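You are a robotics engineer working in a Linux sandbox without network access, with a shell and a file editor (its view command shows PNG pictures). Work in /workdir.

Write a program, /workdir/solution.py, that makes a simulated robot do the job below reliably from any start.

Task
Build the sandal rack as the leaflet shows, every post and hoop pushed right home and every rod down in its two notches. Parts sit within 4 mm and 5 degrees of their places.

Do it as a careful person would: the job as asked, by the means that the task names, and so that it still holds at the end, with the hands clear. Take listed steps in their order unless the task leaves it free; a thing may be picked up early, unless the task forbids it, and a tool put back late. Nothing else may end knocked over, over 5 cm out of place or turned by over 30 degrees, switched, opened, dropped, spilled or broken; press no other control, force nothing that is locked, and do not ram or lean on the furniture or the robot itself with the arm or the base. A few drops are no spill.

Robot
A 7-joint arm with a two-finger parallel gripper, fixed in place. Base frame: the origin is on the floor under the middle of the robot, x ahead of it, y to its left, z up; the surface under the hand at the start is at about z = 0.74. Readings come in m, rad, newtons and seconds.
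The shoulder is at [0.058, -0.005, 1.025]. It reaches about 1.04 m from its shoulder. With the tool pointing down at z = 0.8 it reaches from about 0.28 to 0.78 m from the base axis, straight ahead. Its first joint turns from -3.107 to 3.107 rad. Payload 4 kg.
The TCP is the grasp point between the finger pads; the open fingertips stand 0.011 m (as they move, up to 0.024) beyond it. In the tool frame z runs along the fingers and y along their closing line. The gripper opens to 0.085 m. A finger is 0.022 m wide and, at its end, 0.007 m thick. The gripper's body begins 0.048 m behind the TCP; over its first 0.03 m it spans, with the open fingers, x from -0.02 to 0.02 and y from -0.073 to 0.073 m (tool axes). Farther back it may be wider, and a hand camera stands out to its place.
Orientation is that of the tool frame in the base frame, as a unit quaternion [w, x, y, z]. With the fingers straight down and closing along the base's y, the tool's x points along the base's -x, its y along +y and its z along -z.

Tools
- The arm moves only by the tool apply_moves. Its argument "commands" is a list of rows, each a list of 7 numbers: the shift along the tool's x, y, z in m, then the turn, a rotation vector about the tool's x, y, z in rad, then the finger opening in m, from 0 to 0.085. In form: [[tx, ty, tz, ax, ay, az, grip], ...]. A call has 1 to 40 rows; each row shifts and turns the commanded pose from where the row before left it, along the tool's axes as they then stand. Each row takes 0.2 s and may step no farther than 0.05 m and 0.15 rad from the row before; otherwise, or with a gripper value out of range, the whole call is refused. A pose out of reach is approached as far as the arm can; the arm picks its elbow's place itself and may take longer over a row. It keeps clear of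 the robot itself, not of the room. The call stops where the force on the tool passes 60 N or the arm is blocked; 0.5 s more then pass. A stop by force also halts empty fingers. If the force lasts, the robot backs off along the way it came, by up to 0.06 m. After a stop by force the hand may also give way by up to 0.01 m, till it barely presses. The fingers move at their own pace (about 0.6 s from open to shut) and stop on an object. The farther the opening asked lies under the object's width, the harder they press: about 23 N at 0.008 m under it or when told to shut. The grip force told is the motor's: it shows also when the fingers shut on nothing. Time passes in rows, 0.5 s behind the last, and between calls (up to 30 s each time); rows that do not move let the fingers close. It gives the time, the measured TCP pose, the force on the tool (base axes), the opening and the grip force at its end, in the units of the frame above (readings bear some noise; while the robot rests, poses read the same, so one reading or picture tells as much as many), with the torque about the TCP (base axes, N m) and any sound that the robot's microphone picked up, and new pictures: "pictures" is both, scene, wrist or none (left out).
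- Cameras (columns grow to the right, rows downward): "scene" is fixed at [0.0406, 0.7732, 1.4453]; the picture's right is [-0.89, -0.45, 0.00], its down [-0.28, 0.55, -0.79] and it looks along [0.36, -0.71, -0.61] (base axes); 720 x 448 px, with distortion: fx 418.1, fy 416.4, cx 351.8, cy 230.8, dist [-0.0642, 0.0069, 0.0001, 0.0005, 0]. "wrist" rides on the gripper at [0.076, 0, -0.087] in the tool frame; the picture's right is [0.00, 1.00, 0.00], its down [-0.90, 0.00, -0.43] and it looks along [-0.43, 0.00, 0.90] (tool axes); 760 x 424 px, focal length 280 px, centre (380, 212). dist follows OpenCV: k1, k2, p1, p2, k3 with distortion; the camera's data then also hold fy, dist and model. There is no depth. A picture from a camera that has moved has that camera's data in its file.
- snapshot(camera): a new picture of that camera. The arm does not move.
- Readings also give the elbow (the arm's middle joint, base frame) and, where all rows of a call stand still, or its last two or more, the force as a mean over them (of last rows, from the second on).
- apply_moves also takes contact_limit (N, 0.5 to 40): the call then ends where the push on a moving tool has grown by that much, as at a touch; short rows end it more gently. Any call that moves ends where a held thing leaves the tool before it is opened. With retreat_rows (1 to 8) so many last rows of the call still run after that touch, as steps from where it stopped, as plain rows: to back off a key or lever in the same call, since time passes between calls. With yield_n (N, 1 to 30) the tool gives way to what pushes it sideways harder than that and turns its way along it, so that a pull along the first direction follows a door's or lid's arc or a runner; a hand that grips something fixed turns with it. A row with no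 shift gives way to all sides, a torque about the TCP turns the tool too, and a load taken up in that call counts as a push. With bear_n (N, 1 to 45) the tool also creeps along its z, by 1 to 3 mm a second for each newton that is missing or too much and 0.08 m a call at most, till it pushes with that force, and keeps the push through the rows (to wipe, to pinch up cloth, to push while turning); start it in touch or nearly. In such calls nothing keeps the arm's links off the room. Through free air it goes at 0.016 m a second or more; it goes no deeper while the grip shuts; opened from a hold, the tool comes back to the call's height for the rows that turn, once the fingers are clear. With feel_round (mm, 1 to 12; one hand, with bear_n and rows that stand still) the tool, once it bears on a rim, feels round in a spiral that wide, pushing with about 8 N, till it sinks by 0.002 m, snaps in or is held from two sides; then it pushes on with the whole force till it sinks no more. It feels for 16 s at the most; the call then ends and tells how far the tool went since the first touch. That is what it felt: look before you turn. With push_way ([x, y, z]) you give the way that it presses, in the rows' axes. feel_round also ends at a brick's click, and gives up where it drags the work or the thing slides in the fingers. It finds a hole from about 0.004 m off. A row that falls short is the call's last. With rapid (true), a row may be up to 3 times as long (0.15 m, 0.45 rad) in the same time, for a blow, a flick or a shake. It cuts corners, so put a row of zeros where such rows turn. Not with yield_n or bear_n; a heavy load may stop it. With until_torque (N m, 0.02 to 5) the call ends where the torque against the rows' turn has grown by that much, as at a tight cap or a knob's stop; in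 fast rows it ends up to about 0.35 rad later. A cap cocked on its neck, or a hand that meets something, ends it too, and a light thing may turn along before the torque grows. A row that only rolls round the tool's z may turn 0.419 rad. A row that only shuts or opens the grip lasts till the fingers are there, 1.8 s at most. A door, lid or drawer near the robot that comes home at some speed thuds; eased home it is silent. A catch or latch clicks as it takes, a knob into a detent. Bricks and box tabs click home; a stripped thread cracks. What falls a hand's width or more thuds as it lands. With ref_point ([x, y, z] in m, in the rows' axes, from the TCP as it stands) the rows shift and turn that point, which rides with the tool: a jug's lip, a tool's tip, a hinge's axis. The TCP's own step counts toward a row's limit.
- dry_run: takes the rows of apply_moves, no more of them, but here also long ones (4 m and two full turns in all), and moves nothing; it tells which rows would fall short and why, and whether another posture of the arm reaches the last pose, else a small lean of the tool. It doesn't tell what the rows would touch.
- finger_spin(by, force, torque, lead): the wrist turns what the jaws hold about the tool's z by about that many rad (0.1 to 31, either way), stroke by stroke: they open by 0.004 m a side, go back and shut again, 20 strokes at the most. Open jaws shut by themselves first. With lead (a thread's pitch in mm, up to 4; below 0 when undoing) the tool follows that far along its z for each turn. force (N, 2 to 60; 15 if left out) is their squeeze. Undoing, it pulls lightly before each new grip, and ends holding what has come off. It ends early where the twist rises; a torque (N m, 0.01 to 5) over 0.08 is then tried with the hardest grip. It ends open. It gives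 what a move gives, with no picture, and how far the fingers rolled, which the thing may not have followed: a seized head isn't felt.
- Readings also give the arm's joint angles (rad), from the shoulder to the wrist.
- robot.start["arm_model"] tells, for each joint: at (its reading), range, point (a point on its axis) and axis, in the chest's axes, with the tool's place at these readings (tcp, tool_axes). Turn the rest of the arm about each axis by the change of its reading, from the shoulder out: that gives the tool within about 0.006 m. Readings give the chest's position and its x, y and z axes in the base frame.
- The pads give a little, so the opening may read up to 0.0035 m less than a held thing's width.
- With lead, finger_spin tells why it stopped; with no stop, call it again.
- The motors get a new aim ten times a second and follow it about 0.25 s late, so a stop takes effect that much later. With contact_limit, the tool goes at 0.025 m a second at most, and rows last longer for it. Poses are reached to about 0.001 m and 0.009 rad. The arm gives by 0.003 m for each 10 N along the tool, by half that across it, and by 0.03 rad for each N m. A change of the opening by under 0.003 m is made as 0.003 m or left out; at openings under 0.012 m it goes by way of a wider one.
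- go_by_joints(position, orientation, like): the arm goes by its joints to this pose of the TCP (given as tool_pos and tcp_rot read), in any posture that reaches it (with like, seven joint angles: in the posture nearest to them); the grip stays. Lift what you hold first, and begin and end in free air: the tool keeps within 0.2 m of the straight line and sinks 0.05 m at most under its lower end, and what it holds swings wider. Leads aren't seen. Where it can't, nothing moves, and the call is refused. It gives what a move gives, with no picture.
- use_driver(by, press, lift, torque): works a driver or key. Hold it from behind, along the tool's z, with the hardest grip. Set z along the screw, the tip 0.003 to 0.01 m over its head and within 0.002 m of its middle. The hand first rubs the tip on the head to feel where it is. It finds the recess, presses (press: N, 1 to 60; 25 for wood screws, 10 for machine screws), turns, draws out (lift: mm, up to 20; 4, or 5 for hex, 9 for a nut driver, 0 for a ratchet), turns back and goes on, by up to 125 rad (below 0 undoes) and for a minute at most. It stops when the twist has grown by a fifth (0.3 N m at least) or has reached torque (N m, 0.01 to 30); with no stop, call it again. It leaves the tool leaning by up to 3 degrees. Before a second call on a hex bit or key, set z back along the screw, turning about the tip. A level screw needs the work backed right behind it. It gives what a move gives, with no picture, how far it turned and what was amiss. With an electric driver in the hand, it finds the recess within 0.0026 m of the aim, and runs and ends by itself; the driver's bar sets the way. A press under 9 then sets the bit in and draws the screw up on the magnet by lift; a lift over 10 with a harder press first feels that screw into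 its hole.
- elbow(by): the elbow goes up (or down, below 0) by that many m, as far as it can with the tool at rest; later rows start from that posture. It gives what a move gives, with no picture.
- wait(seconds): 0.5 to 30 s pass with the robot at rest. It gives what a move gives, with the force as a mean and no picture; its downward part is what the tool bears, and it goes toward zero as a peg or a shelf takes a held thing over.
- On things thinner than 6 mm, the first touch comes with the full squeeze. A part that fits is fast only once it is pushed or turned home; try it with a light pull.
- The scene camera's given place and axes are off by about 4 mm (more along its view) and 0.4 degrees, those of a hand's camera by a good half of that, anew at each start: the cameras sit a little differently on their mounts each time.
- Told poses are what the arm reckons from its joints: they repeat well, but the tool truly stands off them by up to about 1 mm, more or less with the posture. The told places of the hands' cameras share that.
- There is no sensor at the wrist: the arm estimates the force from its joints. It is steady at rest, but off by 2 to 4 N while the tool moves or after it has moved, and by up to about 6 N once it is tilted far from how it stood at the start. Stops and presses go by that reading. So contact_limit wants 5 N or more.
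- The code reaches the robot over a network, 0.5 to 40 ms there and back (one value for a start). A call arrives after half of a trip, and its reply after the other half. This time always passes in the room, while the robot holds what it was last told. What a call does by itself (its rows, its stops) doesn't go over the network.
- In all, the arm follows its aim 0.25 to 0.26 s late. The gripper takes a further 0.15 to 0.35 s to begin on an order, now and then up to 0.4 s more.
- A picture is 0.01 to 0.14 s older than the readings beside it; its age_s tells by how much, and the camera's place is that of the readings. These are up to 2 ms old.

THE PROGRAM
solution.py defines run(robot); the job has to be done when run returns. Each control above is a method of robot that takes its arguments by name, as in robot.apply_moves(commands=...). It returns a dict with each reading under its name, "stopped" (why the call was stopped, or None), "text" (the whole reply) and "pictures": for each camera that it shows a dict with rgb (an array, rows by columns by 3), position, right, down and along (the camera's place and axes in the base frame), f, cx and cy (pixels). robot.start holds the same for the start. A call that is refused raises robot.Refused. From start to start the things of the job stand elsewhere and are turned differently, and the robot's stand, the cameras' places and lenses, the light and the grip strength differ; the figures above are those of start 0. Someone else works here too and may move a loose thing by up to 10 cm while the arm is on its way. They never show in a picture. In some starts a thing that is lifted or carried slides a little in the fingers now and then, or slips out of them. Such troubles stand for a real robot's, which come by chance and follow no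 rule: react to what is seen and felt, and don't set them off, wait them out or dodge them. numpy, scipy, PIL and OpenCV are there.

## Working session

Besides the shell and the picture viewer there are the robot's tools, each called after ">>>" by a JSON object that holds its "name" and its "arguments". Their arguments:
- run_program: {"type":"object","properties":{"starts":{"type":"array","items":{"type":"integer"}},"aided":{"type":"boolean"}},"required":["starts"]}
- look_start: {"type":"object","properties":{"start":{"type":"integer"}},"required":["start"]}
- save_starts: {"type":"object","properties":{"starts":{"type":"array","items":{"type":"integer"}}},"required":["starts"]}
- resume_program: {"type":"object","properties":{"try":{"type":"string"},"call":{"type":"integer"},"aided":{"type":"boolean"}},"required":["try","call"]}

Start 0 reads:
time: 0.0
tool_pos: [0.5386, 0.0721, 1.012]
tcp_rot: [0.0, -0.001, 1.0, 0.0]
wrist_force: [0.0, 0.0, 0.0]
torque: [0.0, 0.0, 0.0]
finger_gap: 0.0851
gripper_force: 0.0
joint angles: [-0.387, 0.618, -0.955, 1.372, 0.499, 1.403, 2.583]
elbow: [0.279, -0.098, 1.371]
chest position: [0.0001, 0.0001, 1.0248]
chest axes: [[1.0, 0.0004, 0.0], [-0.0004, 1.0, 0.0], [0.0, 0.0, 1.0]]
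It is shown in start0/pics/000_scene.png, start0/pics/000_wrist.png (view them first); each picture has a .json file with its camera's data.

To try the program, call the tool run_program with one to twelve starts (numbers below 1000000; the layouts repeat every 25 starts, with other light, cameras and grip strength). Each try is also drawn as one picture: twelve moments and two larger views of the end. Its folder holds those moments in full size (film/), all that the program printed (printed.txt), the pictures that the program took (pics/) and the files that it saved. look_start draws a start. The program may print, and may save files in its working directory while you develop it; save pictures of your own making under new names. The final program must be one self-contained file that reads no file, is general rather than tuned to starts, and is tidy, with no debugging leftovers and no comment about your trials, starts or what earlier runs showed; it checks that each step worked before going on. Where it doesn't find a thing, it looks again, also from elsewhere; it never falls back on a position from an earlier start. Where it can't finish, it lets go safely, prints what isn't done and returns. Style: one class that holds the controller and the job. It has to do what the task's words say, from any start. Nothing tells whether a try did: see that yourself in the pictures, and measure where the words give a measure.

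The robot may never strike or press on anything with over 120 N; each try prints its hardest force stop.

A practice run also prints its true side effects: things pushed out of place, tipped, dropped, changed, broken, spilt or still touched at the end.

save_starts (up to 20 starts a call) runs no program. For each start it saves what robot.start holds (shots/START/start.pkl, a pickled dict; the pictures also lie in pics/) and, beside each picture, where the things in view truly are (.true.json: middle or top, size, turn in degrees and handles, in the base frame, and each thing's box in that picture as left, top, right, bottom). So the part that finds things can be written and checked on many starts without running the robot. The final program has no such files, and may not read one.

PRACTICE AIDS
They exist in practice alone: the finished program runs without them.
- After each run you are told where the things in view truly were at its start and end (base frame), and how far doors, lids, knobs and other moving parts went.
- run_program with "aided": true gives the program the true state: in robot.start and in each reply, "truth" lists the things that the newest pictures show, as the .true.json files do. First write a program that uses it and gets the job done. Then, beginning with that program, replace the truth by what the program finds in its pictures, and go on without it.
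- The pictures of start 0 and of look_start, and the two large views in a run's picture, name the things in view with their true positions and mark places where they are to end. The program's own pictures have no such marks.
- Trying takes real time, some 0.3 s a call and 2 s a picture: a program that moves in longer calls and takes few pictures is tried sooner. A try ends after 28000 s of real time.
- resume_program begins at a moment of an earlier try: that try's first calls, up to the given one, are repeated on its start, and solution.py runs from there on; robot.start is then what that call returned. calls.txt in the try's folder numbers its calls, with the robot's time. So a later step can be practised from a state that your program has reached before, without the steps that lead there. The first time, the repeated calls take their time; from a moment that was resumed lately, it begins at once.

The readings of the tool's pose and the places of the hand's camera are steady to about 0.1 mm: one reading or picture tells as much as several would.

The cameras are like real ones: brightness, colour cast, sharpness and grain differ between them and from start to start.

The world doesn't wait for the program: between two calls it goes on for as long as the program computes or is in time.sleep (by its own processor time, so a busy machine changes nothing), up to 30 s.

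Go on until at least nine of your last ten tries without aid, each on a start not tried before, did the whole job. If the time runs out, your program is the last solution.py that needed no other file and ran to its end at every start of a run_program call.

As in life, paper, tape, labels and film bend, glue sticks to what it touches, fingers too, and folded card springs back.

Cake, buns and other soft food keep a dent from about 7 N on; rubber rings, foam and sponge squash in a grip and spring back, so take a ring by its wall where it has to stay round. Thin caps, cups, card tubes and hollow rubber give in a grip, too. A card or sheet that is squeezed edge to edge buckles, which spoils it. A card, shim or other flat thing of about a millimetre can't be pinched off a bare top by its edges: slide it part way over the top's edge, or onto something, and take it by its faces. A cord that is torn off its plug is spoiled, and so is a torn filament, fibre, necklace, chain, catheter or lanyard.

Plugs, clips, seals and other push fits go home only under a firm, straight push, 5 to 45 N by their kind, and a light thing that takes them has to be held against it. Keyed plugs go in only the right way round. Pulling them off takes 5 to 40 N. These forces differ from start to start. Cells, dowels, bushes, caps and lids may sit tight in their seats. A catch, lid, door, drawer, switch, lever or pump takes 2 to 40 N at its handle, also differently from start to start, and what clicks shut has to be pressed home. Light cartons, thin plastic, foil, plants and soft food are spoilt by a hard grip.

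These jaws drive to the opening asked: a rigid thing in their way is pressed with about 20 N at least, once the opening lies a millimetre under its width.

```bash
cd /workdir; ls -laR . | head -50; cat start0/pics/*.json; nproc; free -g; python3 -c "import cv2, scipy, numpy; print(cv2.__version__, scipy.__version__, numpy.__version__)"; pip list 2>/dev/null
```

```text
.:
total 16
drwxr-xr-x  4 agent agent 4096 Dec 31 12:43 .
drwxr-xr-x 22 root  root  4096 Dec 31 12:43 ..
drwxr-xr-x  2 agent agent 4096 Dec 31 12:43 pics
drwxr-xr-x  3 agent agent 4096 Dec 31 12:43 start0

./pics:
total 8
drwxr-xr-x 2 agent agent 4096 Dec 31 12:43 .
drwxr-xr-x 4 agent agent 4096 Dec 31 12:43 ..

./start0:
total 12
drwxr-xr-x 3 agent agent 4096 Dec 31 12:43 .
drwxr-xr-x 4 agent agent 4096 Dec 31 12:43 ..
drwxr-xr-x 2 agent agent 4096 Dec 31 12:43 pics

./start0/pics:
total 788
drwxr-xr-x 2 agent agent   4096 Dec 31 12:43 .
drwxr-xr-x 3 agent agent   4096 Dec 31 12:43 ..
-rw-r--r-- 1 agent agent    275 Jan  1  1970 000_scene.json
-rw-r--r-- 1 agent agent 442209 Jan  1  1970 000_scene.png
-rw-r--r-- 1 agent agent    196 Jan  1  1970 000_wrist.json
-rw-r--r-- 1 agent agent 345204 Jan  1  1970 000_wrist.png
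{"position": [0.0406, 0.7732, 1.4453], "right": [-0.8928, -0.4504, 0.0], "down": [-0.2759, 0.547, -0.7903], "along": [0.356, -0.7056, -0.6127], "f": 418.1, "cx": 351.8, "cy": 230.8, "fy": 416.4, "dist": [-0.0642, 0.0069, 0.0001, 0.0005, 0], "model": "radial", "age_s": 0.031}{"position": [0.4631, 0.0721, 1.0991], "right": [-0.0015, 1.0, -0.0004], "down": [0.9024, 0.0015, 0.4309], "along": [0.4309, 0.0003, -0.9024], "f": 280.3, "cx": 380.0, "cy": 212.0, "age_s": 0.033}2
               total        used        free      shared  buff/cache   available
Mem:               3           0           3           0           0           3
Swap:              0           0           0
4.12.0 1.16.1 2.3.5
```

View /workdir/start0/pics/000_scene.png

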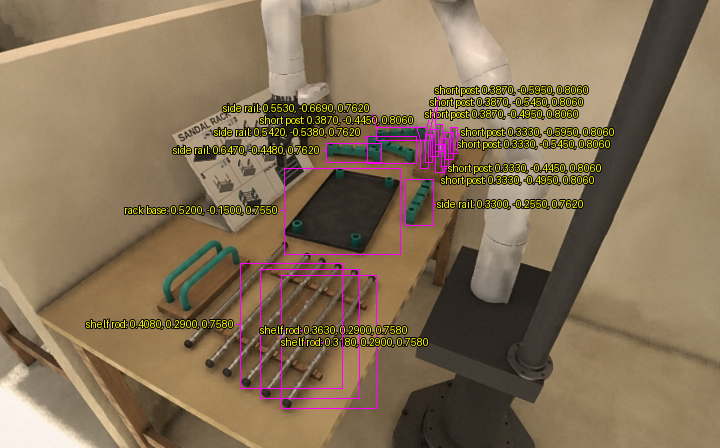

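View /workdir/start0/pics/000_wrist.png

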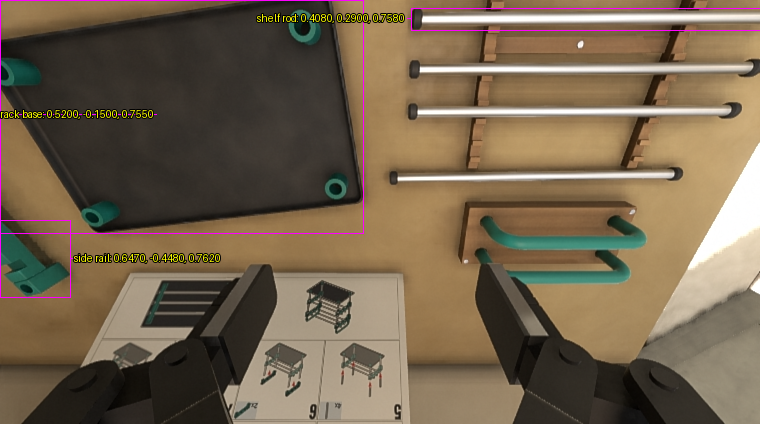

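>>> {"name": "save_starts", "arguments": {"starts": [0,1,2,3,4,5,6,7,8,9,10,11]}}

```text
shots/0: start.pkl, pics/000_scene.true.json, pics/000_wrist.true.json
shots/1: start.pkl, pics/000_scene.true.json, pics/000_wrist.true.json
shots/2: start.pkl, pics/000_scene.true.json, pics/000_wrist.true.json
shots/3: start.pkl, pics/000_scene.true.json, pics/000_wrist.true.json
shots/4: start.pkl, pics/000_scene.true.json, pics/000_wrist.true.json
shots/5: start.pkl, pics/000_scene.true.json, pics/000_wrist.true.json
shots/6: start.pkl, pics/000_scene.true.json, pics/000_wrist.true.json
shots/7: start.pkl, pics/000_scene.true.json, pics/000_wrist.true.json
shots/8: start.pkl, pics/000_scene.true.json, pics/000_wrist.true.json
shots/9: start.pkl, pics/000_scene.true.json, pics/000_wrist.true.json
shots/10: start.pkl, pics/000_scene.true.json, pics/000_wrist.true.json
shots/11: start.pkl, pics/000_scene.true.json, pics/000_wrist.true.json
```

>>> {"name": "look_start", "arguments": {"start": 1}}

```text
time: 0.0
tool_pos: [0.482, -0.251, 0.9966]
tcp_rot: [0.001, 0.0, 1.0, 0.001]
wrist_force: [0.0, 0.0, 0.0]
torque: [0.0, 0.0, 0.0]
finger_gap: 0.0853
gripper_force: 0.0
joint angles: [-0.237, 0.492, 0.485, 1.415, -0.232, 1.292, -2.403]
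elbow: [0.254, -0.0531, 1.394]
chest position: [0.0002, -0.0002, 1.0247]
chest axes: [[1.0, 0.0, 0.0], [0.0, 1.0, 0.0], [0.0, 0.0, 1.0]]
pictures: runs/002_start1/pics/000_scene.png, runs/002_start1/pics/000_wrist.png
```

```bash
cd /workdir; ls -R shots/0 runs; cat shots/0/pics/000_scene.true.json; echo; cat shots/0/pics/000_wrist.true.json; python3 -c "
import pickle
d=pickle.load(open('shots/0/start.pkl','rb'))
for k,v in d.items():
    if k=='pictures':
        for c,p in v.items(): print(c,{kk:(vv if kk!='rgb' else vv.shape) for kk,vv in p.items()})
    else: print(k,v)
"
```

```text
runs:
002_start1

runs/002_start1:
pics

runs/002_start1/pics:
000_scene.json
000_scene.png
000_wrist.json
000_wrist.png

shots/0:
pics
start.pkl

shots/0/pics:
000_scene.json
000_scene.png
000_scene.true.json
000_wrist.json
000_wrist.png
000_wrist.true.json
{"time_s": 0.0, "things": [{"name": "rack base", "centre": [0.52, -0.15, 0.755], "size": [0.38, 0.23, 0.031], "yaw": -83.0, "tilt": 0, "foot_top_z": [0.74, 0.771], "box": [284, 168, 400, 254]}, {"name": "short post", "centre": [0.333, -0.445, 0.806], "size": [0.016, 0.016, 0.12], "yaw": -90.0, "tilt": 0, "foot_top_z": [0.746, 0.866], "box": [435, 144, 444, 172]}, {"name": "short post", "centre": [0.333, -0.495, 0.806], "size": [0.016, 0.016, 0.12], "yaw": -90.0, "tilt": 0, "foot_top_z": [0.746, 0.866], "box": [441, 138, 448, 166]}, {"name": "short post", "centre": [0.333, -0.545, 0.806], "size": [0.016, 0.016, 0.12], "yaw": -90.0, "tilt": 0, "foot_top_z": [0.746, 0.866], "box": [445, 132, 453, 159]}, {"name": "short post", "centre": [0.333, -0.595, 0.806], "size": [0.016, 0.016, 0.12], "yaw": -90.0, "tilt": 0, "foot_top_z": [0.746, 0.866], "box": [450, 127, 457, 153]}, {"name": "side rail", "centre": [0.33, -0.255, 0.762], "size":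 [0.026, 0.196, 0.044], "yaw": 4.0, "tilt": 0, "foot_top_z": [0.74, 0.784], "box": [405, 179, 433, 225]}, {"name": "side rail", "centre": [0.647, -0.448, 0.762], "size": [0.026, 0.196, 0.044], "yaw": 104.0, "tilt": 0, "foot_top_z": [0.74, 0.784], "box": [326, 143, 381, 162]}, {"name": "shelf rod", "centre": [0.318, 0.29, 0.758], "size": [0.369, 0.018, 0.018], "yaw": -90.0, "tilt": 11, "foot_top_z": [0.747, 0.768], "box": [281, 275, 376, 408]}, {"name": "shelf rod", "centre": [0.363, 0.29, 0.758], "size": [0.369, 0.018, 0.018], "yaw": -90.0, "tilt": 11, "foot_top_z": [0.747, 0.768], "box": [260, 269, 359, 398]}, {"name": "shelf rod", "centre": [0.408, 0.29, 0.758], "size": [0.369, 0.018, 0.018], "yaw": -90.0, "tilt": 11, "foot_top_z": [0.747, 0.768], "box": [240, 263, 342, 388]}, {"name": "short post", "centre": [0.387, -0.445, 0.806], "size": [0.016, 0.016, 0.12], "yaw": -90.0, "tilt": 0, "foot_top_z": [0.746, 0.866], "box": [420, 140, 428, 168]}, {"name": "short post", "centre": [0.387, -0.495, 0.806], "size": [0.016, 0.016, 0.12], "yaw": -90.0, "tilt": 0, "foot_top_z": [0.746, 0.866], "box": [425, 134, 432, 162]}, {"name": "short post", "centre": [0.387, -0.545, 0.806], "size": [0.016, 0.016, 0.12], "yaw": -90.0, "tilt": 0, "foot_top_z": [0.746, 0.866], "box": [430, 129, 438, 156]}, {"name": "short post", "centre": [0.387, -0.595, 0.806], "size": [0.016, 0.016, 0.12], "yaw": -90.0, "tilt": 0, "foot_top_z": [0.746, 0.866], "box": [435, 124, 442, 151]}, {"name": "side rail", "centre": [0.542, -0.538, 0.762], "size": [0.026, 0.196, 0.044], "yaw": -101.0, "tilt": 0, "foot_top_z": [0.74, 0.784], "box": [367, 136, 416, 163]}, {"name": "side rail", "centre": [0.553, -0.669, 0.762], "size": [0.026, 0.196, 0.044], "yaw": 127.0, "tilt": 0, "foot_top_z": [0.74, 0.784], "box": [376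, 127, 426, 140]}]}
{"time_s": 0.0, "things": [{"name": "rack base", "centre": [0.52, -0.15, 0.755], "size": [0.38, 0.23, 0.031], "yaw": -83.0, "tilt": 0, "foot_top_z": [0.74, 0.771], "box": [0, 0, 363, 233]}, {"name": "short post", "centre": [0.333, -0.445, 0.806], "size": [0.016, 0.016, 0.12], "yaw": -90.0, "tilt": 0, "foot_top_z": [0.746, 0.866]}, {"name": "short post", "centre": [0.333, -0.495, 0.806], "size": [0.016, 0.016, 0.12], "yaw": -90.0, "tilt": 0, "foot_top_z": [0.746, 0.866]}, {"name": "short post", "centre": [0.333, -0.545, 0.806], "size": [0.016, 0.016, 0.12], "yaw": -90.0, "tilt": 0, "foot_top_z": [0.746, 0.866]}, {"name": "short post", "centre": [0.333, -0.595, 0.806], "size": [0.016, 0.016, 0.12], "yaw": -90.0, "tilt": 0, "foot_top_z": [0.746, 0.866]}, {"name": "side rail", "centre": [0.33, -0.255, 0.762], "size": [0.026, 0.196, 0.044], "yaw": 4.0, "tilt": 0, "foot_top_z": [0.74, 0.784]}, {"name": "side rail", "centre": [0.647, -0.448, 0.762], "size": [0.026, 0.196, 0.044], "yaw": 104.0, "tilt": 0, "foot_top_z": [0.74, 0.784], "box": [0, 220, 70, 297]}, {"name": "shelf rod", "centre": [0.318, 0.29, 0.758], "size": [0.369, 0.018, 0.018], "yaw": -90.0, "tilt": 11, "foot_top_z": [0.747, 0.768]}, {"name": "shelf rod", "centre": [0.363, 0.29, 0.758], "size": [0.369, 0.018, 0.018], "yaw": -90.0, "tilt": 11, "foot_top_z": [0.747, 0.768]}, {"name": "shelf rod", "centre": [0.408, 0.29, 0.758], "size": [0.369, 0.018, 0.018], "yaw": -90.0, "tilt": 11, "foot_top_z": [0.747, 0.768], "box": [411, 8, 760, 30]}, {"name": "short post", "centre": [0.387, -0.445, 0.806], "size": [0.016, 0.016, 0.12], "yaw": -90.0, "tilt": 0, "foot_top_z": [0.746, 0.866]}, {"name": "short post", "centre": [0.387, -0.495, 0.806], "size": [0.016, 0.016, 0.12], "yaw": -90.0, "tilt": 0, "foot_top_z":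 [0.746, 0.866]}, {"name": "short post", "centre": [0.387, -0.545, 0.806], "size": [0.016, 0.016, 0.12], "yaw": -90.0, "tilt": 0, "foot_top_z": [0.746, 0.866]}, {"name": "short post", "centre": [0.387, -0.595, 0.806], "size": [0.016, 0.016, 0.12], "yaw": -90.0, "tilt": 0, "foot_top_z": [0.746, 0.866]}, {"name": "side rail", "centre": [0.542, -0.538, 0.762], "size": [0.026, 0.196, 0.044], "yaw": -101.0, "tilt": 0, "foot_top_z": [0.74, 0.784]}, {"name": "side rail", "centre": [0.553, -0.669, 0.762], "size": [0.026, 0.196, 0.044], "yaw": 127.0, "tilt": 0, "foot_top_z": [0.74, 0.784]}]}stopped None
text time: 0.0
tool_pos: [0.5386, 0.0721, 1.012]
tcp_rot: [0.0, -0.001, 1.0, 0.0]
wrist_force: [0.0, 0.0, 0.0]
torque: [0.0, 0.0, 0.0]
finger_gap: 0.0851
gripper_force: 0.0
joint angles: [-0.387, 0.618, -0.955, 1.372, 0.499, 1.403, 2.583]
elbow: [0.279, -0.098, 1.371]
chest position: [0.0001, 0.0001, 1.0248]
chest axes: [[1.0, 0.0004, 0.0], [-0.0004, 1.0, 0.0], [0.0, 0.0, 1.0]]
time 0.0
tool_pos [0.5386, 0.0721, 1.012]
tcp_rot [0.0, -0.001, 1.0, 0.0]
wrist_force [0.0, 0.0, 0.0]
torque [0.0, 0.0, 0.0]
finger_gap 0.0851
gripper_force 0.0
joint angles [-0.387, 0.618, -0.955, 1.372, 0.499, 1.403, 2.583]
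elbow [0.279, -0.098, 1.371]
chest position [0.0001, 0.0001, 1.0248]
chest axes [[1.0, 0.0004, 0.0], [-0.0004, 1.0, 0.0], [0.0, 0.0, 1.0]]
scene {'position': array([0.0406, 0.7732, 1.4453]), 'right': array([-0.8928, -0.4504,  0.    ]), 'down': array([-0.2759,  0.547 , -0.7903]), 'along': array([ 0.356 , -0.7056, -0.6127]), 'f': 418.1, 'cx': 351.8, 'cy': 230.8, 'fy': 416.4, 'dist': array([-0.0642,  0.0069,  0.0001,  0.0005,  0.    ]), 'model': 'radial', 'age_s': 0.031, 'rgb': (448, 720, 3)}
wrist {'position': array([0.4631, 0.0721, 1.0991]), 'right': array([-1.5e-03,  1.0e+00, -4.0e-04]), 'down': array([0.9024, 0.0015, 0.4309]), 'along': array([ 4.309e-01,  3.000e-04, -9.024e-01]), 'f': 280.3, 'cx': 380.0, 'cy': 212.0, 'age_s': 0.033, 'rgb': (424, 760, 3)}
arm_model {'at': [-0.38729, 0.61732, -0.95435, 1.37183, 0.49916, 1.4029, 2.58326], 'range': [[-3.05433, 3.05433], [-2.19911, 2.19911], [-3.05433, 3.05433], [0.03491, 2.53073], [-3.05433, 3.05433], [-2.04204, 2.04204], [-3.05433, 3.05433]], 'point': [[0.06, 0.0, -0.1284], [0.058, -0.005, 0.0], [0.1683, -0.0569, 0.1716], [0.2785, -0.0978, 0.3461], [0.4502, 0.0161, 0.3144], [0.5387, 0.0717, 0.2967], [0.5386, 0.0719, 0.1292]], 'axis': [[0.0, 0.0, 1.0], [0.3777, 0.9259, 0.0], [-0.5359, 0.2186, -0.8155], [-0.3978, 0.7866, 0.4723], [-0.8359, -0.5229, 0.1668], [-0.5302, 0.8479, 0.0004], [0.0, -0.0005, 1.0]], 'slides': [False, False, False, False, False, False, False], 'tcp': [0.5386, 0.072, -0.0128], 'tool_axes': [[-1.0, -0.0006, 0.0], [-0.0006, 1.0, 0.0005], [0.0, 0.0005, -1.0]]}
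```

View /workdir/runs/002_start1/pics/000_scene.png

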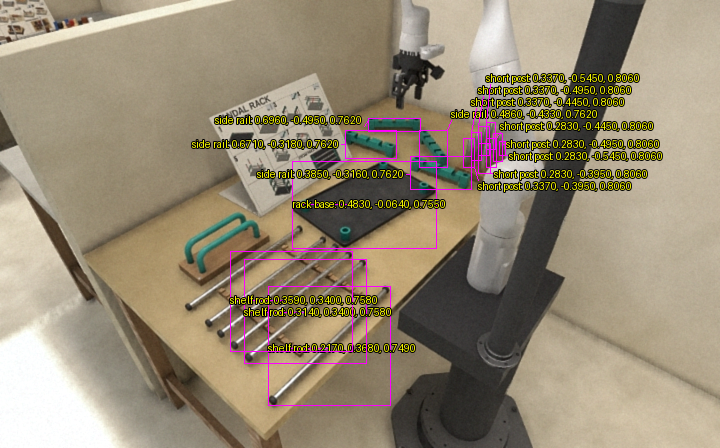

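View /workdir/runs/002_start1/pics/000_wrist.png

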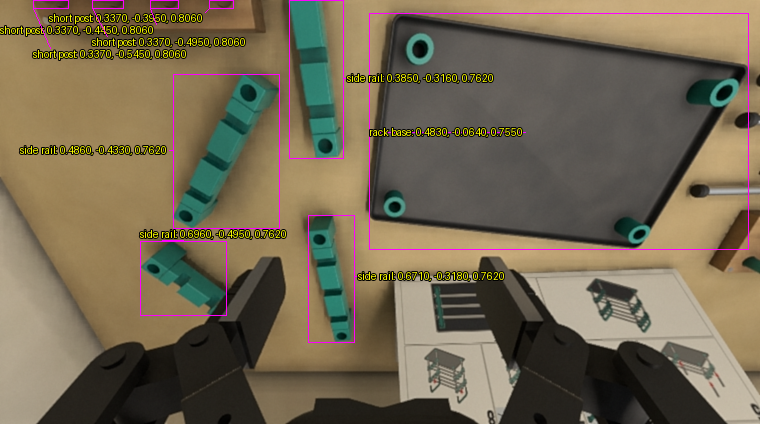

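>>> {"name": "save_starts", "arguments": {"starts": [12,13,14,15,16,17,18,19,20,21,22,23,24]}}

```text
shots/12: start.pkl, pics/000_scene.true.json, pics/000_wrist.true.json
shots/13: start.pkl, pics/000_scene.true.json, pics/000_wrist.true.json
shots/14: start.pkl, pics/000_scene.true.json, pics/000_wrist.true.json
shots/15: start.pkl, pics/000_scene.true.json, pics/000_wrist.true.json
shots/16: start.pkl, pics/000_scene.true.json, pics/000_wrist.true.json
shots/17: start.pkl, pics/000_scene.true.json, pics/000_wrist.true.json
shots/18: start.pkl, pics/000_scene.true.json, pics/000_wrist.true.json
shots/19: start.pkl, pics/000_scene.true.json, pics/000_wrist.true.json
shots/20: start.pkl, pics/000_scene.true.json, pics/000_wrist.true.json
shots/21: start.pkl, pics/000_scene.true.json, pics/000_wrist.true.json
shots/22: start.pkl, pics/000_scene.true.json, pics/000_wrist.true.json
shots/23: start.pkl, pics/000_scene.true.json, pics/000_wrist.true.json
shots/24: start.pkl, pics/000_scene.true.json, pics/000_wrist.true.json
```

```bash
cd /workdir; mkdir -p dev; cat > dev/mont.py <<'E'
import sys, cv2, numpy as np
def mont(files,out,cols=2,scale=1.0):
    ims=[cv2.imread(f) if isinstance(f,str) else f for f in files]
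    ims=[cv2.resize(i,None,fx=scale,fy=scale,interpolation=cv2.INTER_CUBIC if scale>1 else cv2.INTER_AREA) for i in ims]
    h=max(i.shape[0] for i in ims); w=max(i.shape[1] for i in ims)
    rows=(len(ims)+cols-1)//cols
    M=np.zeros((rows*h,cols*w,3),np.uint8)
    for k,i in enumerate(ims):
        r,c=divmod(k,cols); M[r*h:r*h+i.shape[0],c*w:c*w+i.shape[1]]=i
    cv2.imwrite(out,M)
if __name__=='__main__':
    mont(sys.argv[4:],sys.argv[1],int(sys.argv[2]),float(sys.argv[3]))
E
python3 dev/mont.py pics/m1.png 3 0.9 shots/{0,1,2,3,4,5,6,7,8,9,10,11}/pics/000_scene.png
```

```text
(no output)
```

View /workdir/pics/m1.png

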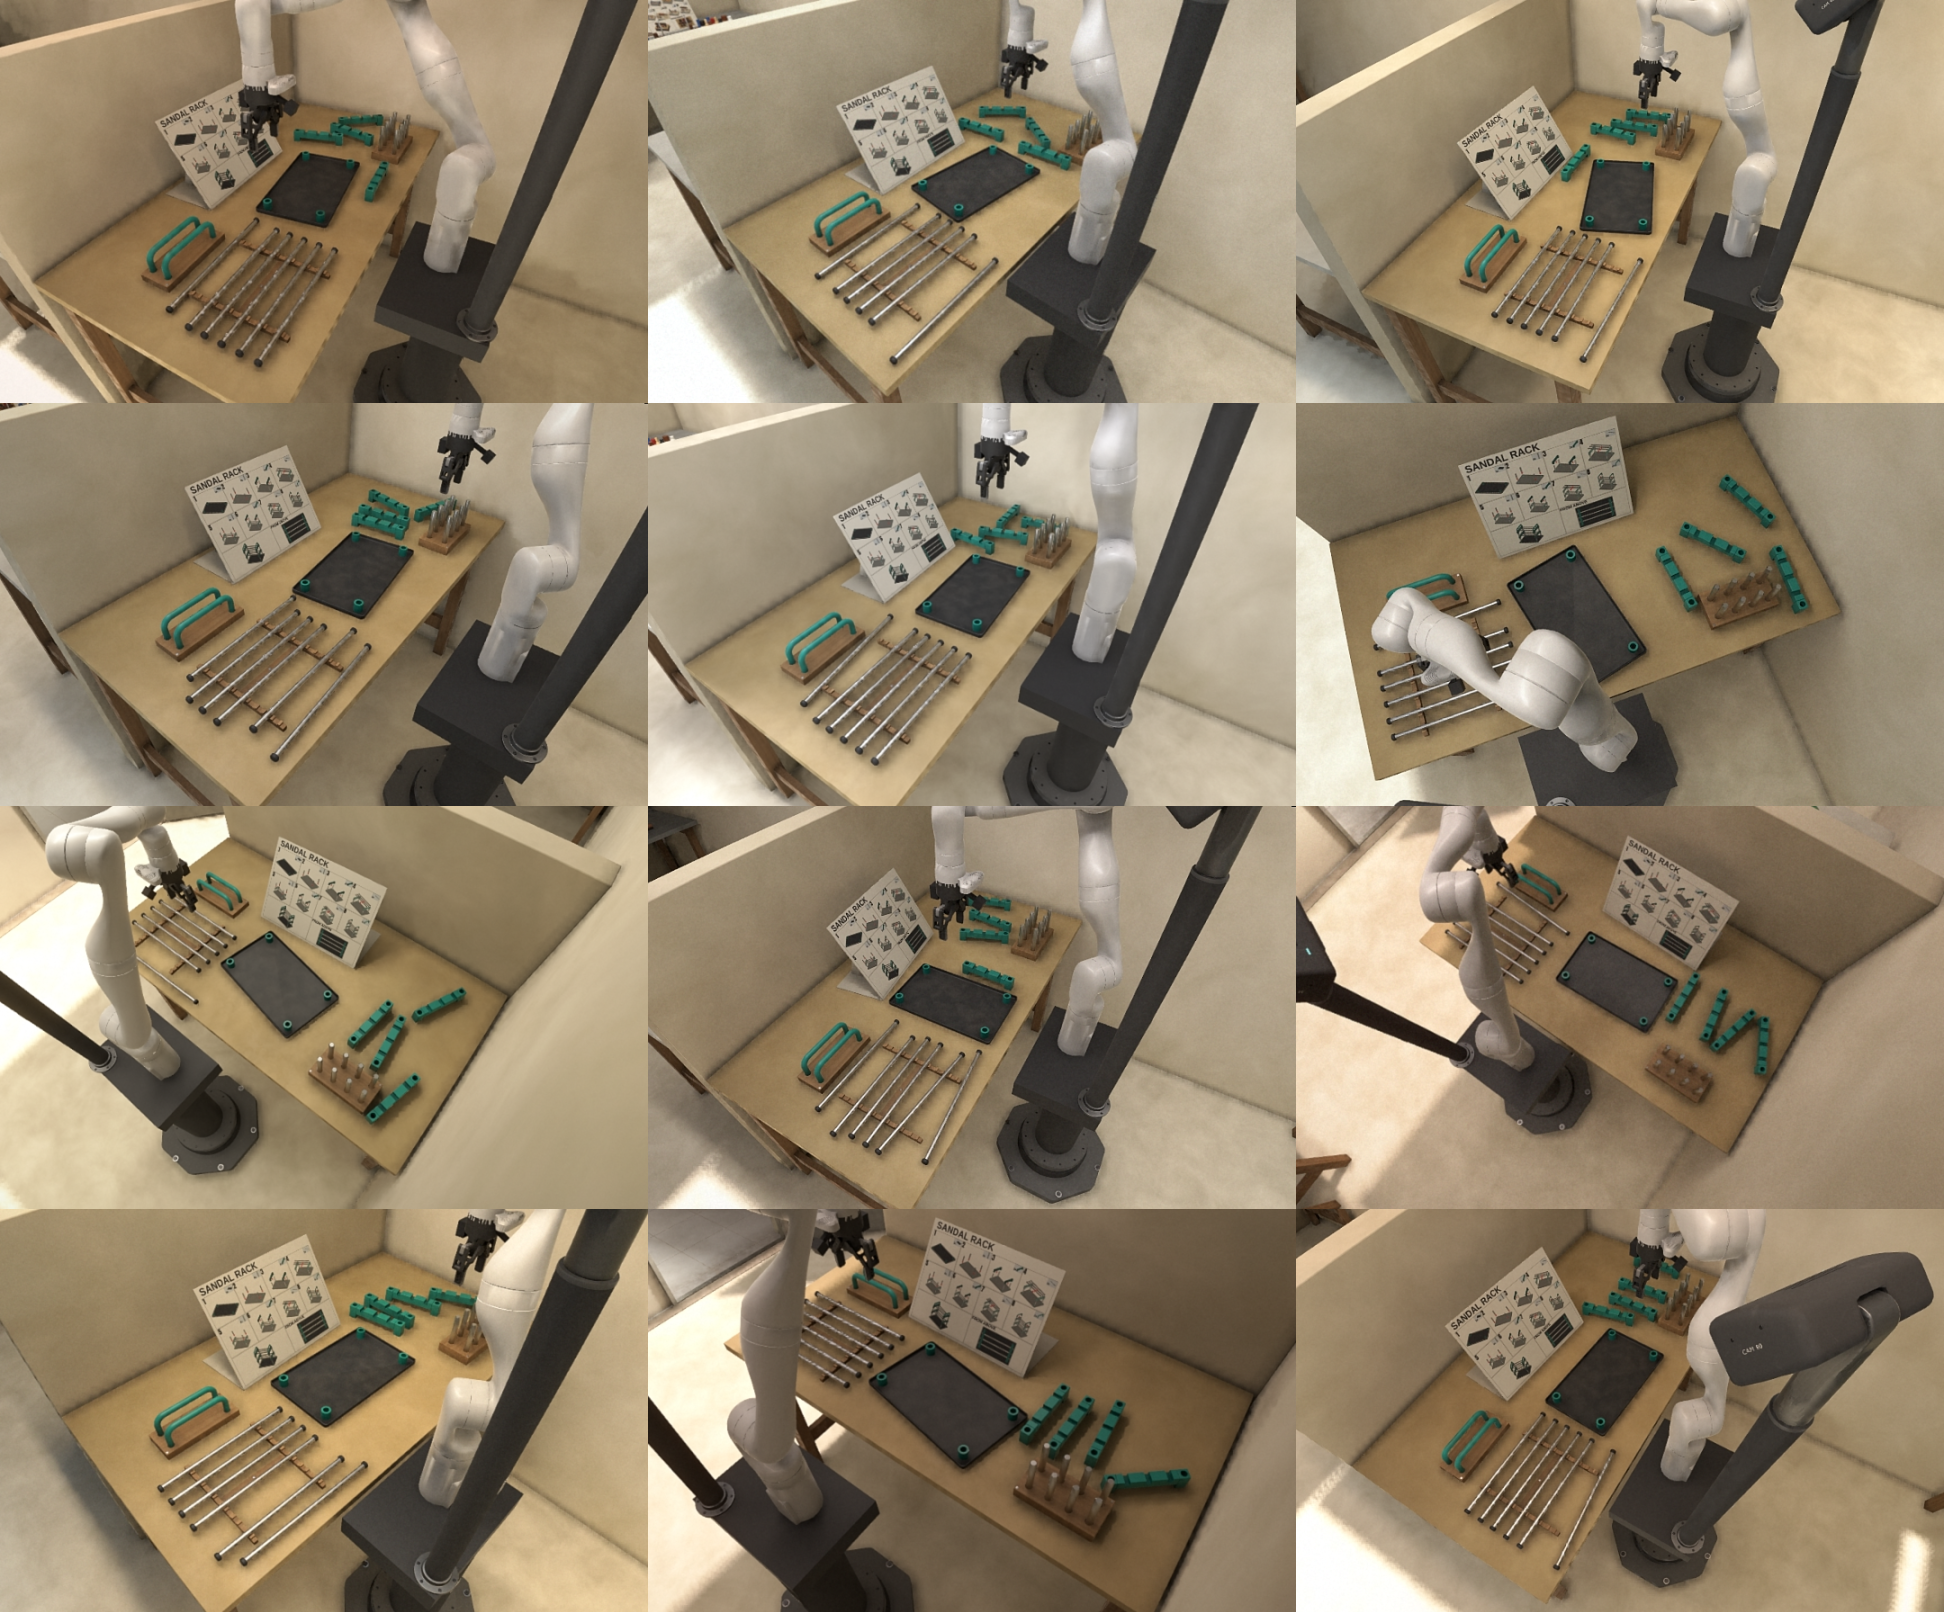

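```bash
cd /workdir; python3 - <<'E'
import json,pickle
for s in range(25):
    d=pickle.load(open(f'shots/{s}/start.pkl','rb'))
    T={}
    for c in('scene','wrist'):
        for t in json.load(open(f'shots/{s}/pics/000_{c}.true.json'))['things']:
            T[(t['name'],tuple(t['centre']))]=t
    print('--',s,d['tool_pos'],d['chest position'],[round(x,2) for x in d['joint angles']],'f',d['pictures']['wrist']['f'])
    names=sorted(set(k[0] for k in T))
    for n in names:
        L=[t for k,t in T.items() if k[0]==n]
        if n=='short post':
            xs=[t['centre'][0] for t in L]; ys=[t['centre'][1] for t in L]
            print('  ',n,len(L),min(xs),max(xs),min(ys),max(ys),set(t['centre'][2] for t in L),set(tuple(t['size']) for t in L),set(t['yaw'] for t in L))
        else:
            print('  ',n,set(tuple(t['size']) for t in L),' '.join('(%.3f %.3f %.3f %d)'%(*t['centre'],t['yaw']) for t in L))
E
```

```text
-- 0 [0.5386, 0.0721, 1.012] [0.0001, 0.0001, 1.0248] [-0.39, 0.62, -0.95, 1.37, 0.5, 1.4, 2.58] f 280.3
   rack base {(0.38, 0.23, 0.031)} (0.520 -0.150 0.755 -83)
   shelf rod {(0.369, 0.018, 0.018)} (0.318 0.290 0.758 -90) (0.363 0.290 0.758 -90) (0.408 0.290 0.758 -90)
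   short post 8 0.333 0.387 -0.595 -0.445 {0.806} {(0.016, 0.016, 0.12)} {-90.0}
   side rail {(0.026, 0.196, 0.044)} (0.330 -0.255 0.762 4) (0.647 -0.448 0.762 104) (0.542 -0.538 0.762 -101) (0.553 -0.669 0.762 127)
-- 1 [0.482, -0.251, 0.9966] [0.0002, -0.0002, 1.0247] [-0.24, 0.49, 0.48, 1.42, -0.23, 1.29, -2.4] f 280.3
   rack base {(0.38, 0.23, 0.031)} (0.483 -0.064 0.755 -97)
   shelf rod {(0.369, 0.018, 0.018)} (0.217 0.368 0.749 -89) (0.314 0.340 0.758 -90) (0.359 0.340 0.758 -90)
   short post 8 0.283 0.337 -0.545 -0.395 {0.806} {(0.016, 0.016, 0.12)} {-90.0}
   side rail {(0.026, 0.196, 0.044)} (0.671 -0.318 0.762 96) (0.486 -0.433 0.762 -127) (0.385 -0.316 0.762 -86) (0.696 -0.495 0.762 -51)
-- 2 [0.4558, -0.2471, 1.0404] [-0.0001, 0.0, 1.0249] [-0.24, 0.4, 0.48, 1.4, -0.19, 1.38, -2.41] f 280.3
   rack base {(0.38, 0.23, 0.031)} (0.489 -0.085 0.755 -72)
   shelf rod {(0.369, 0.018, 0.018)} (0.320 0.359 0.749 -92) (0.413 0.340 0.758 -90) (0.458 0.340 0.758 -90)
   short post 8 0.383 0.437 -0.545 -0.395 {0.806} {(0.016, 0.016, 0.12)} {-90.0}
   side rail {(0.026, 0.196, 0.044)} (0.659 -0.416 0.762 -94) (0.704 -0.177 0.762 -180) (0.597 -0.495 0.762 -82) (0.572 -0.603 0.762 100)
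-- 3 [0.3832, -0.3309, 0.9937] [-0.0001, 0.0, 1.0249] [-0.76, 0.41, 0.05, 1.51, -0.02, 1.22, -2.32] f 280.3
   rack base {(0.38, 0.23, 0.031)} (0.537 -0.110 0.755 -83)
   shelf rod {(0.369, 0.018, 0.018)} (0.327 0.322 0.749 -87) (0.390 0.306 0.758 -90) (0.458 0.340 0.758 -90)
   short post 8 0.383 0.437 -0.545 -0.395 {0.806} {(0.016, 0.016, 0.12)} {-90.0}
   side rail {(0.026, 0.196, 0.044)} (0.617 -0.362 0.762 -84) (0.635 -0.430 0.762 -86) (0.677 -0.536 0.762 75) (0.512 -0.607 0.762 161)
-- 4 [0.4463, -0.111, 1.0753] [-0.0, 0.0001, 1.0247] [0.24, 0.24, 0.69, 1.53, -0.15, 1.42, -2.69] f 280.3
   rack base {(0.38, 0.23, 0.031)} (0.458 -0.058 0.755 94)
   shelf rod {(0.369, 0.018, 0.018)} (0.318 0.390 0.758 -90) (0.363 0.390 0.758 -90) (0.408 0.390 0.758 -90)
   short post 8 0.333 0.387 -0.495 -0.345 {0.806} {(0.016, 0.016, 0.12)} {-90.0}
   side rail {(0.026, 0.196, 0.044)} (0.632 -0.308 0.762 -96) (0.554 -0.415 0.762 -75) (0.447 -0.576 0.762 96) (0.612 -0.572 0.762 4)
-- 5 [0.3408, 0.2424, 0.9823] [0.0002, 0.0001, 1.0249] [0.54, 0.23, -0.21, 1.82, 0.05, 1.1, 2.37] f 280.3
   rack base {(0.38, 0.23, 0.031)} (0.420 -0.029 0.755 13)
   shelf rod {(0.369, 0.018, 0.018)} (0.268 0.340 0.758 -90) (0.313 0.343 0.758 -90) (0.358 0.340 0.758 -90)
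   short post 8 0.283 0.337 -0.545 -0.395 {0.806} {(0.016, 0.016, 0.12)} {-90.0}
   side rail {(0.026, 0.196, 0.044)} (0.318 -0.628 0.762 86) (0.427 -0.330 0.762 96) (0.494 -0.471 0.762 132) (0.585 -0.623 0.762 -68)
-- 6 [0.4364, 0.2165, 0.9982] [0.0001, 0.0, 1.0247] [0.16, 0.39, -0.51, 1.58, 0.2, 1.22, 2.44] f 280.3
   rack base {(0.38, 0.23, 0.031)} (0.505 -0.081 0.755 -101)
   shelf rod {(0.369, 0.018, 0.018)} (0.268 0.261 0.749 -89) (0.363 0.340 0.758 -90) (0.408 0.340 0.758 -90)
   short post 8 0.333 0.387 -0.545 -0.395 {0.806} {(0.016, 0.016, 0.12)} {-90.0}
   side rail {(0.026, 0.196, 0.044)} (0.755 -0.566 0.762 -114) (0.558 -0.427 0.762 84) (0.537 -0.507 0.762 -84) (0.399 -0.615 0.762 78)
-- 7 [0.4577, 0.0431, 1.0629] [-0.0001, 0.0002, 1.0247] [-0.64, 0.4, -1.09, 1.53, 0.36, 1.43, 2.68] f 280.3
   rack base {(0.38, 0.23, 0.031)} (0.474 0.020 0.755 1)
   shelf rod {(0.369, 0.018, 0.018)} (0.278 0.352 0.749 -84) (0.352 0.390 0.758 -96) (0.408 0.390 0.758 -90)
   short post 8 0.333 0.387 -0.495 -0.345 {0.806} {(0.016, 0.016, 0.12)} {-90.0}
   side rail {(0.026, 0.196, 0.044)} (0.422 -0.137 0.762 89) (0.541 -0.344 0.762 -69) (0.568 -0.451 0.762 -96) (0.635 -0.580 0.762 -74)
-- 8 [0.4519, 0.3014, 1.0455] [0.0002, 0.0001, 1.0247] [0.54, 0.46, -0.18, 1.27, 0.08, 1.42, 2.42] f 280.3
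   rack base {(0.38, 0.23, 0.031)} (0.468 -0.114 0.755 -87)
   shelf rod {(0.369, 0.018, 0.018)} (0.268 0.340 0.758 -90) (0.313 0.340 0.758 -90) (0.358 0.340 0.758 -90)
   short post 8 0.283 0.337 -0.545 -0.395 {0.806} {(0.016, 0.016, 0.12)} {-90.0}
   side rail {(0.026, 0.196, 0.044)} (0.540 -0.343 0.762 -88) (0.546 -0.655 0.762 -65) (0.547 -0.465 0.762 99) (0.536 -0.547 0.762 -105)
-- 9 [0.296, -0.3516, 1.0565] [-0.0001, 0.0, 1.0248] [-0.97, 0.28, 0.02, 1.5, -0.01, 1.37, -2.15] f 280.3
   rack base {(0.38, 0.23, 0.031)} (0.484 -0.128 0.755 -90)
   shelf rod {(0.369, 0.018, 0.018)} (0.268 0.290 0.758 -90) (0.225 0.257 0.749 -91) (0.358 0.290 0.758 -90)
   short post 8 0.283 0.337 -0.595 -0.445 {0.806} {(0.016, 0.016, 0.12)} {-90.0}
   side rail {(0.026, 0.196, 0.044)} (0.581 -0.379 0.762 -81) (0.585 -0.445 0.762 -89) (0.565 -0.551 0.762 -75) (0.465 -0.673 0.762 115)
-- 10 [0.485, 0.1707, 1.0532] [-0.0, -0.0001, 1.0249] [-0.06, 0.45, -0.69, 1.37, 0.28, 1.43, 2.52] f 280.3
   rack base {(0.38, 0.23, 0.031)} (0.490 -0.077 0.755 -101)
   shelf rod {(0.369, 0.018, 0.018)} (0.369 0.340 0.758 -90) (0.414 0.340 0.758 -90) (0.459 0.340 0.758 -90)
   short post 8 0.383 0.437 -0.545 -0.395 {0.806} {(0.016, 0.016, 0.12)} {-90.0}
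   side rail {(0.026, 0.196, 0.044)} (0.591 -0.317 0.762 -92) (0.591 -0.388 0.762 -91) (0.625 -0.467 0.762 -85) (0.553 -0.602 0.762 -139)
-- 11 [0.3452, -0.3029, 1.0645] [-0.0001, 0.0, 1.025] [-0.8, 0.26, 0.02, 1.5, -0.01, 1.39, -2.31] f 280.3
   rack base {(0.38, 0.23, 0.031)} (0.398 -0.167 0.755 87)
   shelf rod {(0.369, 0.018, 0.018)} (0.223 0.235 0.749 -84) (0.313 0.240 0.758 -90) (0.358 0.240 0.758 -90)
   short post 8 0.283 0.337 -0.645 -0.495 {0.806} {(0.016, 0.016, 0.12)} {-90.0}
   side rail {(0.026, 0.196, 0.044)} (0.537 -0.410 0.762 -79) (0.478 -0.491 0.762 90) (0.488 -0.588 0.762 -86) (0.505 -0.744 0.762 95)
-- 12 [0.4513, 0.0877, 1.085] [0.0, -0.0001, 1.0248] [-0.47, 0.35, -0.99, 1.47, 0.29, 1.48, 2.63] f 280.3
   rack base {(0.38, 0.23, 0.031)} (0.472 -0.082 0.755 177)
   shelf rod {(0.369, 0.018, 0.018)} (0.266 0.324 0.749 -94) (0.363 0.340 0.758 -90) (0.408 0.340 0.758 -90)
   short post 8 0.333 0.387 -0.545 -0.395 {0.806} {(0.016, 0.016, 0.12)} {-90.0}
   side rail {(0.026, 0.196, 0.044)} (0.427 -0.336 0.762 -93) (0.645 -0.532 0.762 -87) (0.602 -0.432 0.762 -116) (0.712 -0.616 0.762 82)
-- 13 [0.5364, -0.0859, 0.9867] [-0.0001, -0.0, 1.0248] [0.25, 0.51, 0.69, 1.47, -0.33, 1.28, -2.67] f 280.3
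   rack base {(0.38, 0.23, 0.031)} (0.502 -0.068 0.755 -87)
   shelf rod {(0.369, 0.018, 0.018)} (0.278 0.319 0.749 -86) (0.363 0.340 0.758 -90) (0.408 0.340 0.758 -90)
   short post 8 0.333 0.387 -0.545 -0.395 {0.806} {(0.016, 0.016, 0.12)} {-90.0}
   side rail {(0.026, 0.196, 0.044)} (0.620 -0.322 0.762 -87) (0.643 -0.422 0.762 -103) (0.722 -0.616 0.762 108) (0.530 -0.513 0.762 -76)
-- 14 [0.4593, -0.0272, 1.068] [-0.0001, 0.0, 1.025] [2.15, -0.76, 1.39, 1.57, 0.75, 1.7, 2.44] f 280.3
   rack base {(0.38, 0.23, 0.031)} (0.506 -0.103 0.755 -81)
   shelf rod {(0.369, 0.018, 0.018)} (0.270 0.267 0.749 -91) (0.340 0.342 0.758 -92) (0.408 0.340 0.758 -90)
   short post 8 0.333 0.387 -0.545 -0.395 {0.806} {(0.016, 0.016, 0.12)} {-90.0}
   side rail {(0.026, 0.196, 0.044)} (0.672 -0.370 0.762 -106) (0.316 -0.204 0.762 -172) (0.508 -0.483 0.762 -61) (0.546 -0.605 0.762 83)
-- 15 [0.4313, -0.1986, 1.0559] [-0.0, -0.0, 1.0248] [0.03, 0.31, 0.72, 1.52, -0.2, 1.38, -2.44] f 280.3
   rack base {(0.38, 0.23, 0.031)} (0.488 -0.065 0.755 -97)
   shelf rod {(0.369, 0.018, 0.018)} (0.296 0.248 0.758 -85) (0.363 0.340 0.758 -90) (0.408 0.340 0.758 -90)
   short post 8 0.333 0.387 -0.545 -0.395 {0.806} {(0.016, 0.016, 0.12)} {-90.0}
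   side rail {(0.026, 0.196, 0.044)} (0.563 -0.541 0.762 85) (0.583 -0.373 0.762 -129) (0.548 -0.479 0.762 -89) (0.518 -0.634 0.762 -69)
-- 16 [0.3391, 0.293, 0.9791] [0.0001, 0.0, 1.0245] [0.69, 0.3, -0.15, 1.73, 0.05, 1.11, 2.28] f 280.3
   rack base {(0.38, 0.23, 0.031)} (0.459 -0.028 0.755 7)
   shelf rod {(0.369, 0.018, 0.018)} (0.292 0.423 0.754 -87) (0.364 0.390 0.758 -90) (0.409 0.390 0.758 -90) (0.454 0.390 0.758 -90) (0.496 0.390 0.758 -90) (0.544 0.390 0.758 -90)
   short post 5 0.333 0.387 -0.445 -0.345 {0.806} {(0.016, 0.016, 0.12)} {-90.0}
   side rail {(0.026, 0.196, 0.044)} (0.481 -0.278 0.762 93) (0.617 -0.369 0.762 -103) (0.630 -0.597 0.762 84) (0.528 -0.495 0.762 -72)
-- 17 [0.5116, -0.184, 0.9885] [0.0001, -0.0002, 1.0247] [0.04, 0.52, 0.69, 1.45, -0.34, 1.29, -2.46] f 280.3
   rack base {(0.38, 0.23, 0.031)} (0.465 -0.138 0.755 -86)
   shelf rod {(0.369, 0.018, 0.018)} (0.224 0.251 0.749 -92) (0.313 0.290 0.758 -90) (0.358 0.290 0.758 -90)
   short post 8 0.283 0.337 -0.595 -0.445 {0.806} {(0.016, 0.016, 0.12)} {-90.0}
   side rail {(0.026, 0.196, 0.044)} (0.264 -0.294 0.762 1) (0.638 -0.543 0.762 -95) (0.426 -0.482 0.762 -171) (0.592 -0.409 0.762 102)
-- 18 [0.5242, -0.1459, 0.9797] [-0.0001, -0.0001, 1.0248] [0.16, 0.54, 0.76, 1.48, -0.38, 1.27, -2.5] f 280.3
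   rack base {(0.38, 0.23, 0.031)} (0.471 0.026 0.755 -79)
   shelf rod {(0.369, 0.018, 0.018)} (0.272 0.406 0.749 -95) (0.364 0.440 0.758 -90) (0.409 0.440 0.758 -90)
   short post 8 0.333 0.387 -0.445 -0.295 {0.806} {(0.016, 0.016, 0.12)} {-90.0}
   side rail {(0.026, 0.196, 0.044)} (0.507 -0.221 0.762 -96) (0.720 -0.284 0.762 89) (0.607 -0.433 0.762 -31) (0.399 -0.522 0.762 -75)
-- 19 [0.3992, 0.1745, 1.0425] [-0.0001, 0.0001, 1.0246] [0.04, 0.23, -0.54, 1.64, 0.12, 1.3, 2.54] f 280.3
   rack base {(0.38, 0.23, 0.031)} (0.490 -0.123 0.755 -96)
   shelf rod {(0.369, 0.018, 0.018)} (0.233 0.257 0.749 -91) (0.313 0.290 0.758 -90) (0.358 0.290 0.758 -90) (0.403 0.290 0.758 -90) (0.447 0.326 0.758 -90)
   short post 6 0.283 0.337 -0.595 -0.445 {0.806} {(0.016, 0.016, 0.12)} {-90.0}
   side rail {(0.026, 0.196, 0.044)} (0.493 -0.383 0.762 -80) (0.549 -0.483 0.762 -103) (0.665 -0.669 0.762 -167) (0.358 -0.689 0.762 88)
-- 20 [0.472, 0.2697, 1.0063] [0.0001, 0.0, 1.0248] [0.38, 0.49, -0.31, 1.37, 0.15, 1.31, 2.44] f 280.3
   rack base {(0.38, 0.23, 0.031)} (0.457 -0.009 0.755 -90)
   shelf rod {(0.369, 0.018, 0.018)} (0.288 0.336 0.749 -90) (0.363 0.390 0.758 -90) (0.408 0.390 0.758 -90)
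   short post 8 0.333 0.387 -0.495 -0.345 {0.806} {(0.016, 0.016, 0.12)} {-90.0}
   side rail {(0.026, 0.196, 0.044)} (0.622 -0.269 0.762 111) (0.436 -0.345 0.762 -180) (0.701 -0.416 0.762 120) (0.630 -0.573 0.762 -97)
-- 21 [0.4845, -0.2464, 1.0344] [0.0, 0.0, 1.0249] [-0.16, 0.48, 0.61, 1.33, -0.27, 1.41, -2.38] f 280.3
   rack base {(0.38, 0.23, 0.031)} (0.414 -0.120 0.755 -97)
   shelf rod {(0.369, 0.018, 0.018)} (0.221 0.215 0.749 -90) (0.290 0.291 0.758 -88) (0.358 0.290 0.758 -90)
   short post 8 0.283 0.337 -0.595 -0.445 {0.806} {(0.016, 0.016, 0.12)} {-90.0}
   side rail {(0.026, 0.196, 0.044)} (0.522 -0.356 0.762 -87) (0.514 -0.523 0.762 95) (0.378 -0.439 0.762 3) (0.504 -0.667 0.762 77)
-- 22 [0.4942, 0.0105, 1.0825] [0.0001, -0.0, 1.0248] [-0.68, 0.53, -1.21, 1.37, 0.5, 1.57, 2.67] f 280.3
   rack base {(0.38, 0.23, 0.031)} (0.489 -0.086 0.755 -84)
   shelf rod {(0.369, 0.018, 0.018)} (0.233 0.302 0.749 -92) (0.314 0.340 0.758 -90) (0.359 0.340 0.758 -90)
   short post 8 0.283 0.337 -0.545 -0.395 {0.806} {(0.016, 0.016, 0.12)} {-90.0}
   side rail {(0.026, 0.196, 0.044)} (0.483 -0.345 0.762 -76) (0.636 -0.413 0.762 -90) (0.499 -0.477 0.762 -85) (0.611 -0.617 0.762 14)
-- 23 [0.5083, -0.1923, 1.0248] [0.0001, -0.0, 1.0249] [0.01, 0.49, 0.69, 1.37, -0.31, 1.39, -2.47] f 280.3
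   rack base {(0.38, 0.23, 0.031)} (0.447 -0.040 0.755 -177)
   shelf rod {(0.369, 0.018, 0.018)} (0.318 0.290 0.758 -90) (0.363 0.290 0.758 -90) (0.408 0.290 0.758 -90) (0.453 0.290 0.758 -90) (0.496 0.290 0.758 -90) (0.543 0.290 0.758 -90)
   short post 6 0.333 0.387 -0.595 -0.445 {0.806} {(0.016, 0.016, 0.12)} {-90.0}
   side rail {(0.026, 0.196, 0.044)} (0.546 -0.379 0.762 88) (0.551 -0.585 0.762 74) (0.664 -0.714 0.762 -117)
-- 24 [0.4371, 0.3241, 0.986] [0.0001, -0.0, 1.0248] [0.63, 0.5, -0.13, 1.4, 0.07, 1.25, 2.38] f 280.3
   rack base {(0.38, 0.23, 0.031)} (0.498 -0.016 0.755 91)
   shelf rod {(0.369, 0.018, 0.018)} (0.283 0.426 0.749 -93) (0.363 0.390 0.758 -90) (0.408 0.390 0.758 -90)
   short post 8 0.333 0.387 -0.495 -0.345 {0.806} {(0.016, 0.016, 0.12)} {-90.0}
   side rail {(0.026, 0.196, 0.044)} (0.464 -0.279 0.762 99) (0.656 -0.389 0.762 104) (0.661 -0.198 0.762 -171) (0.507 -0.528 0.762 37)
```

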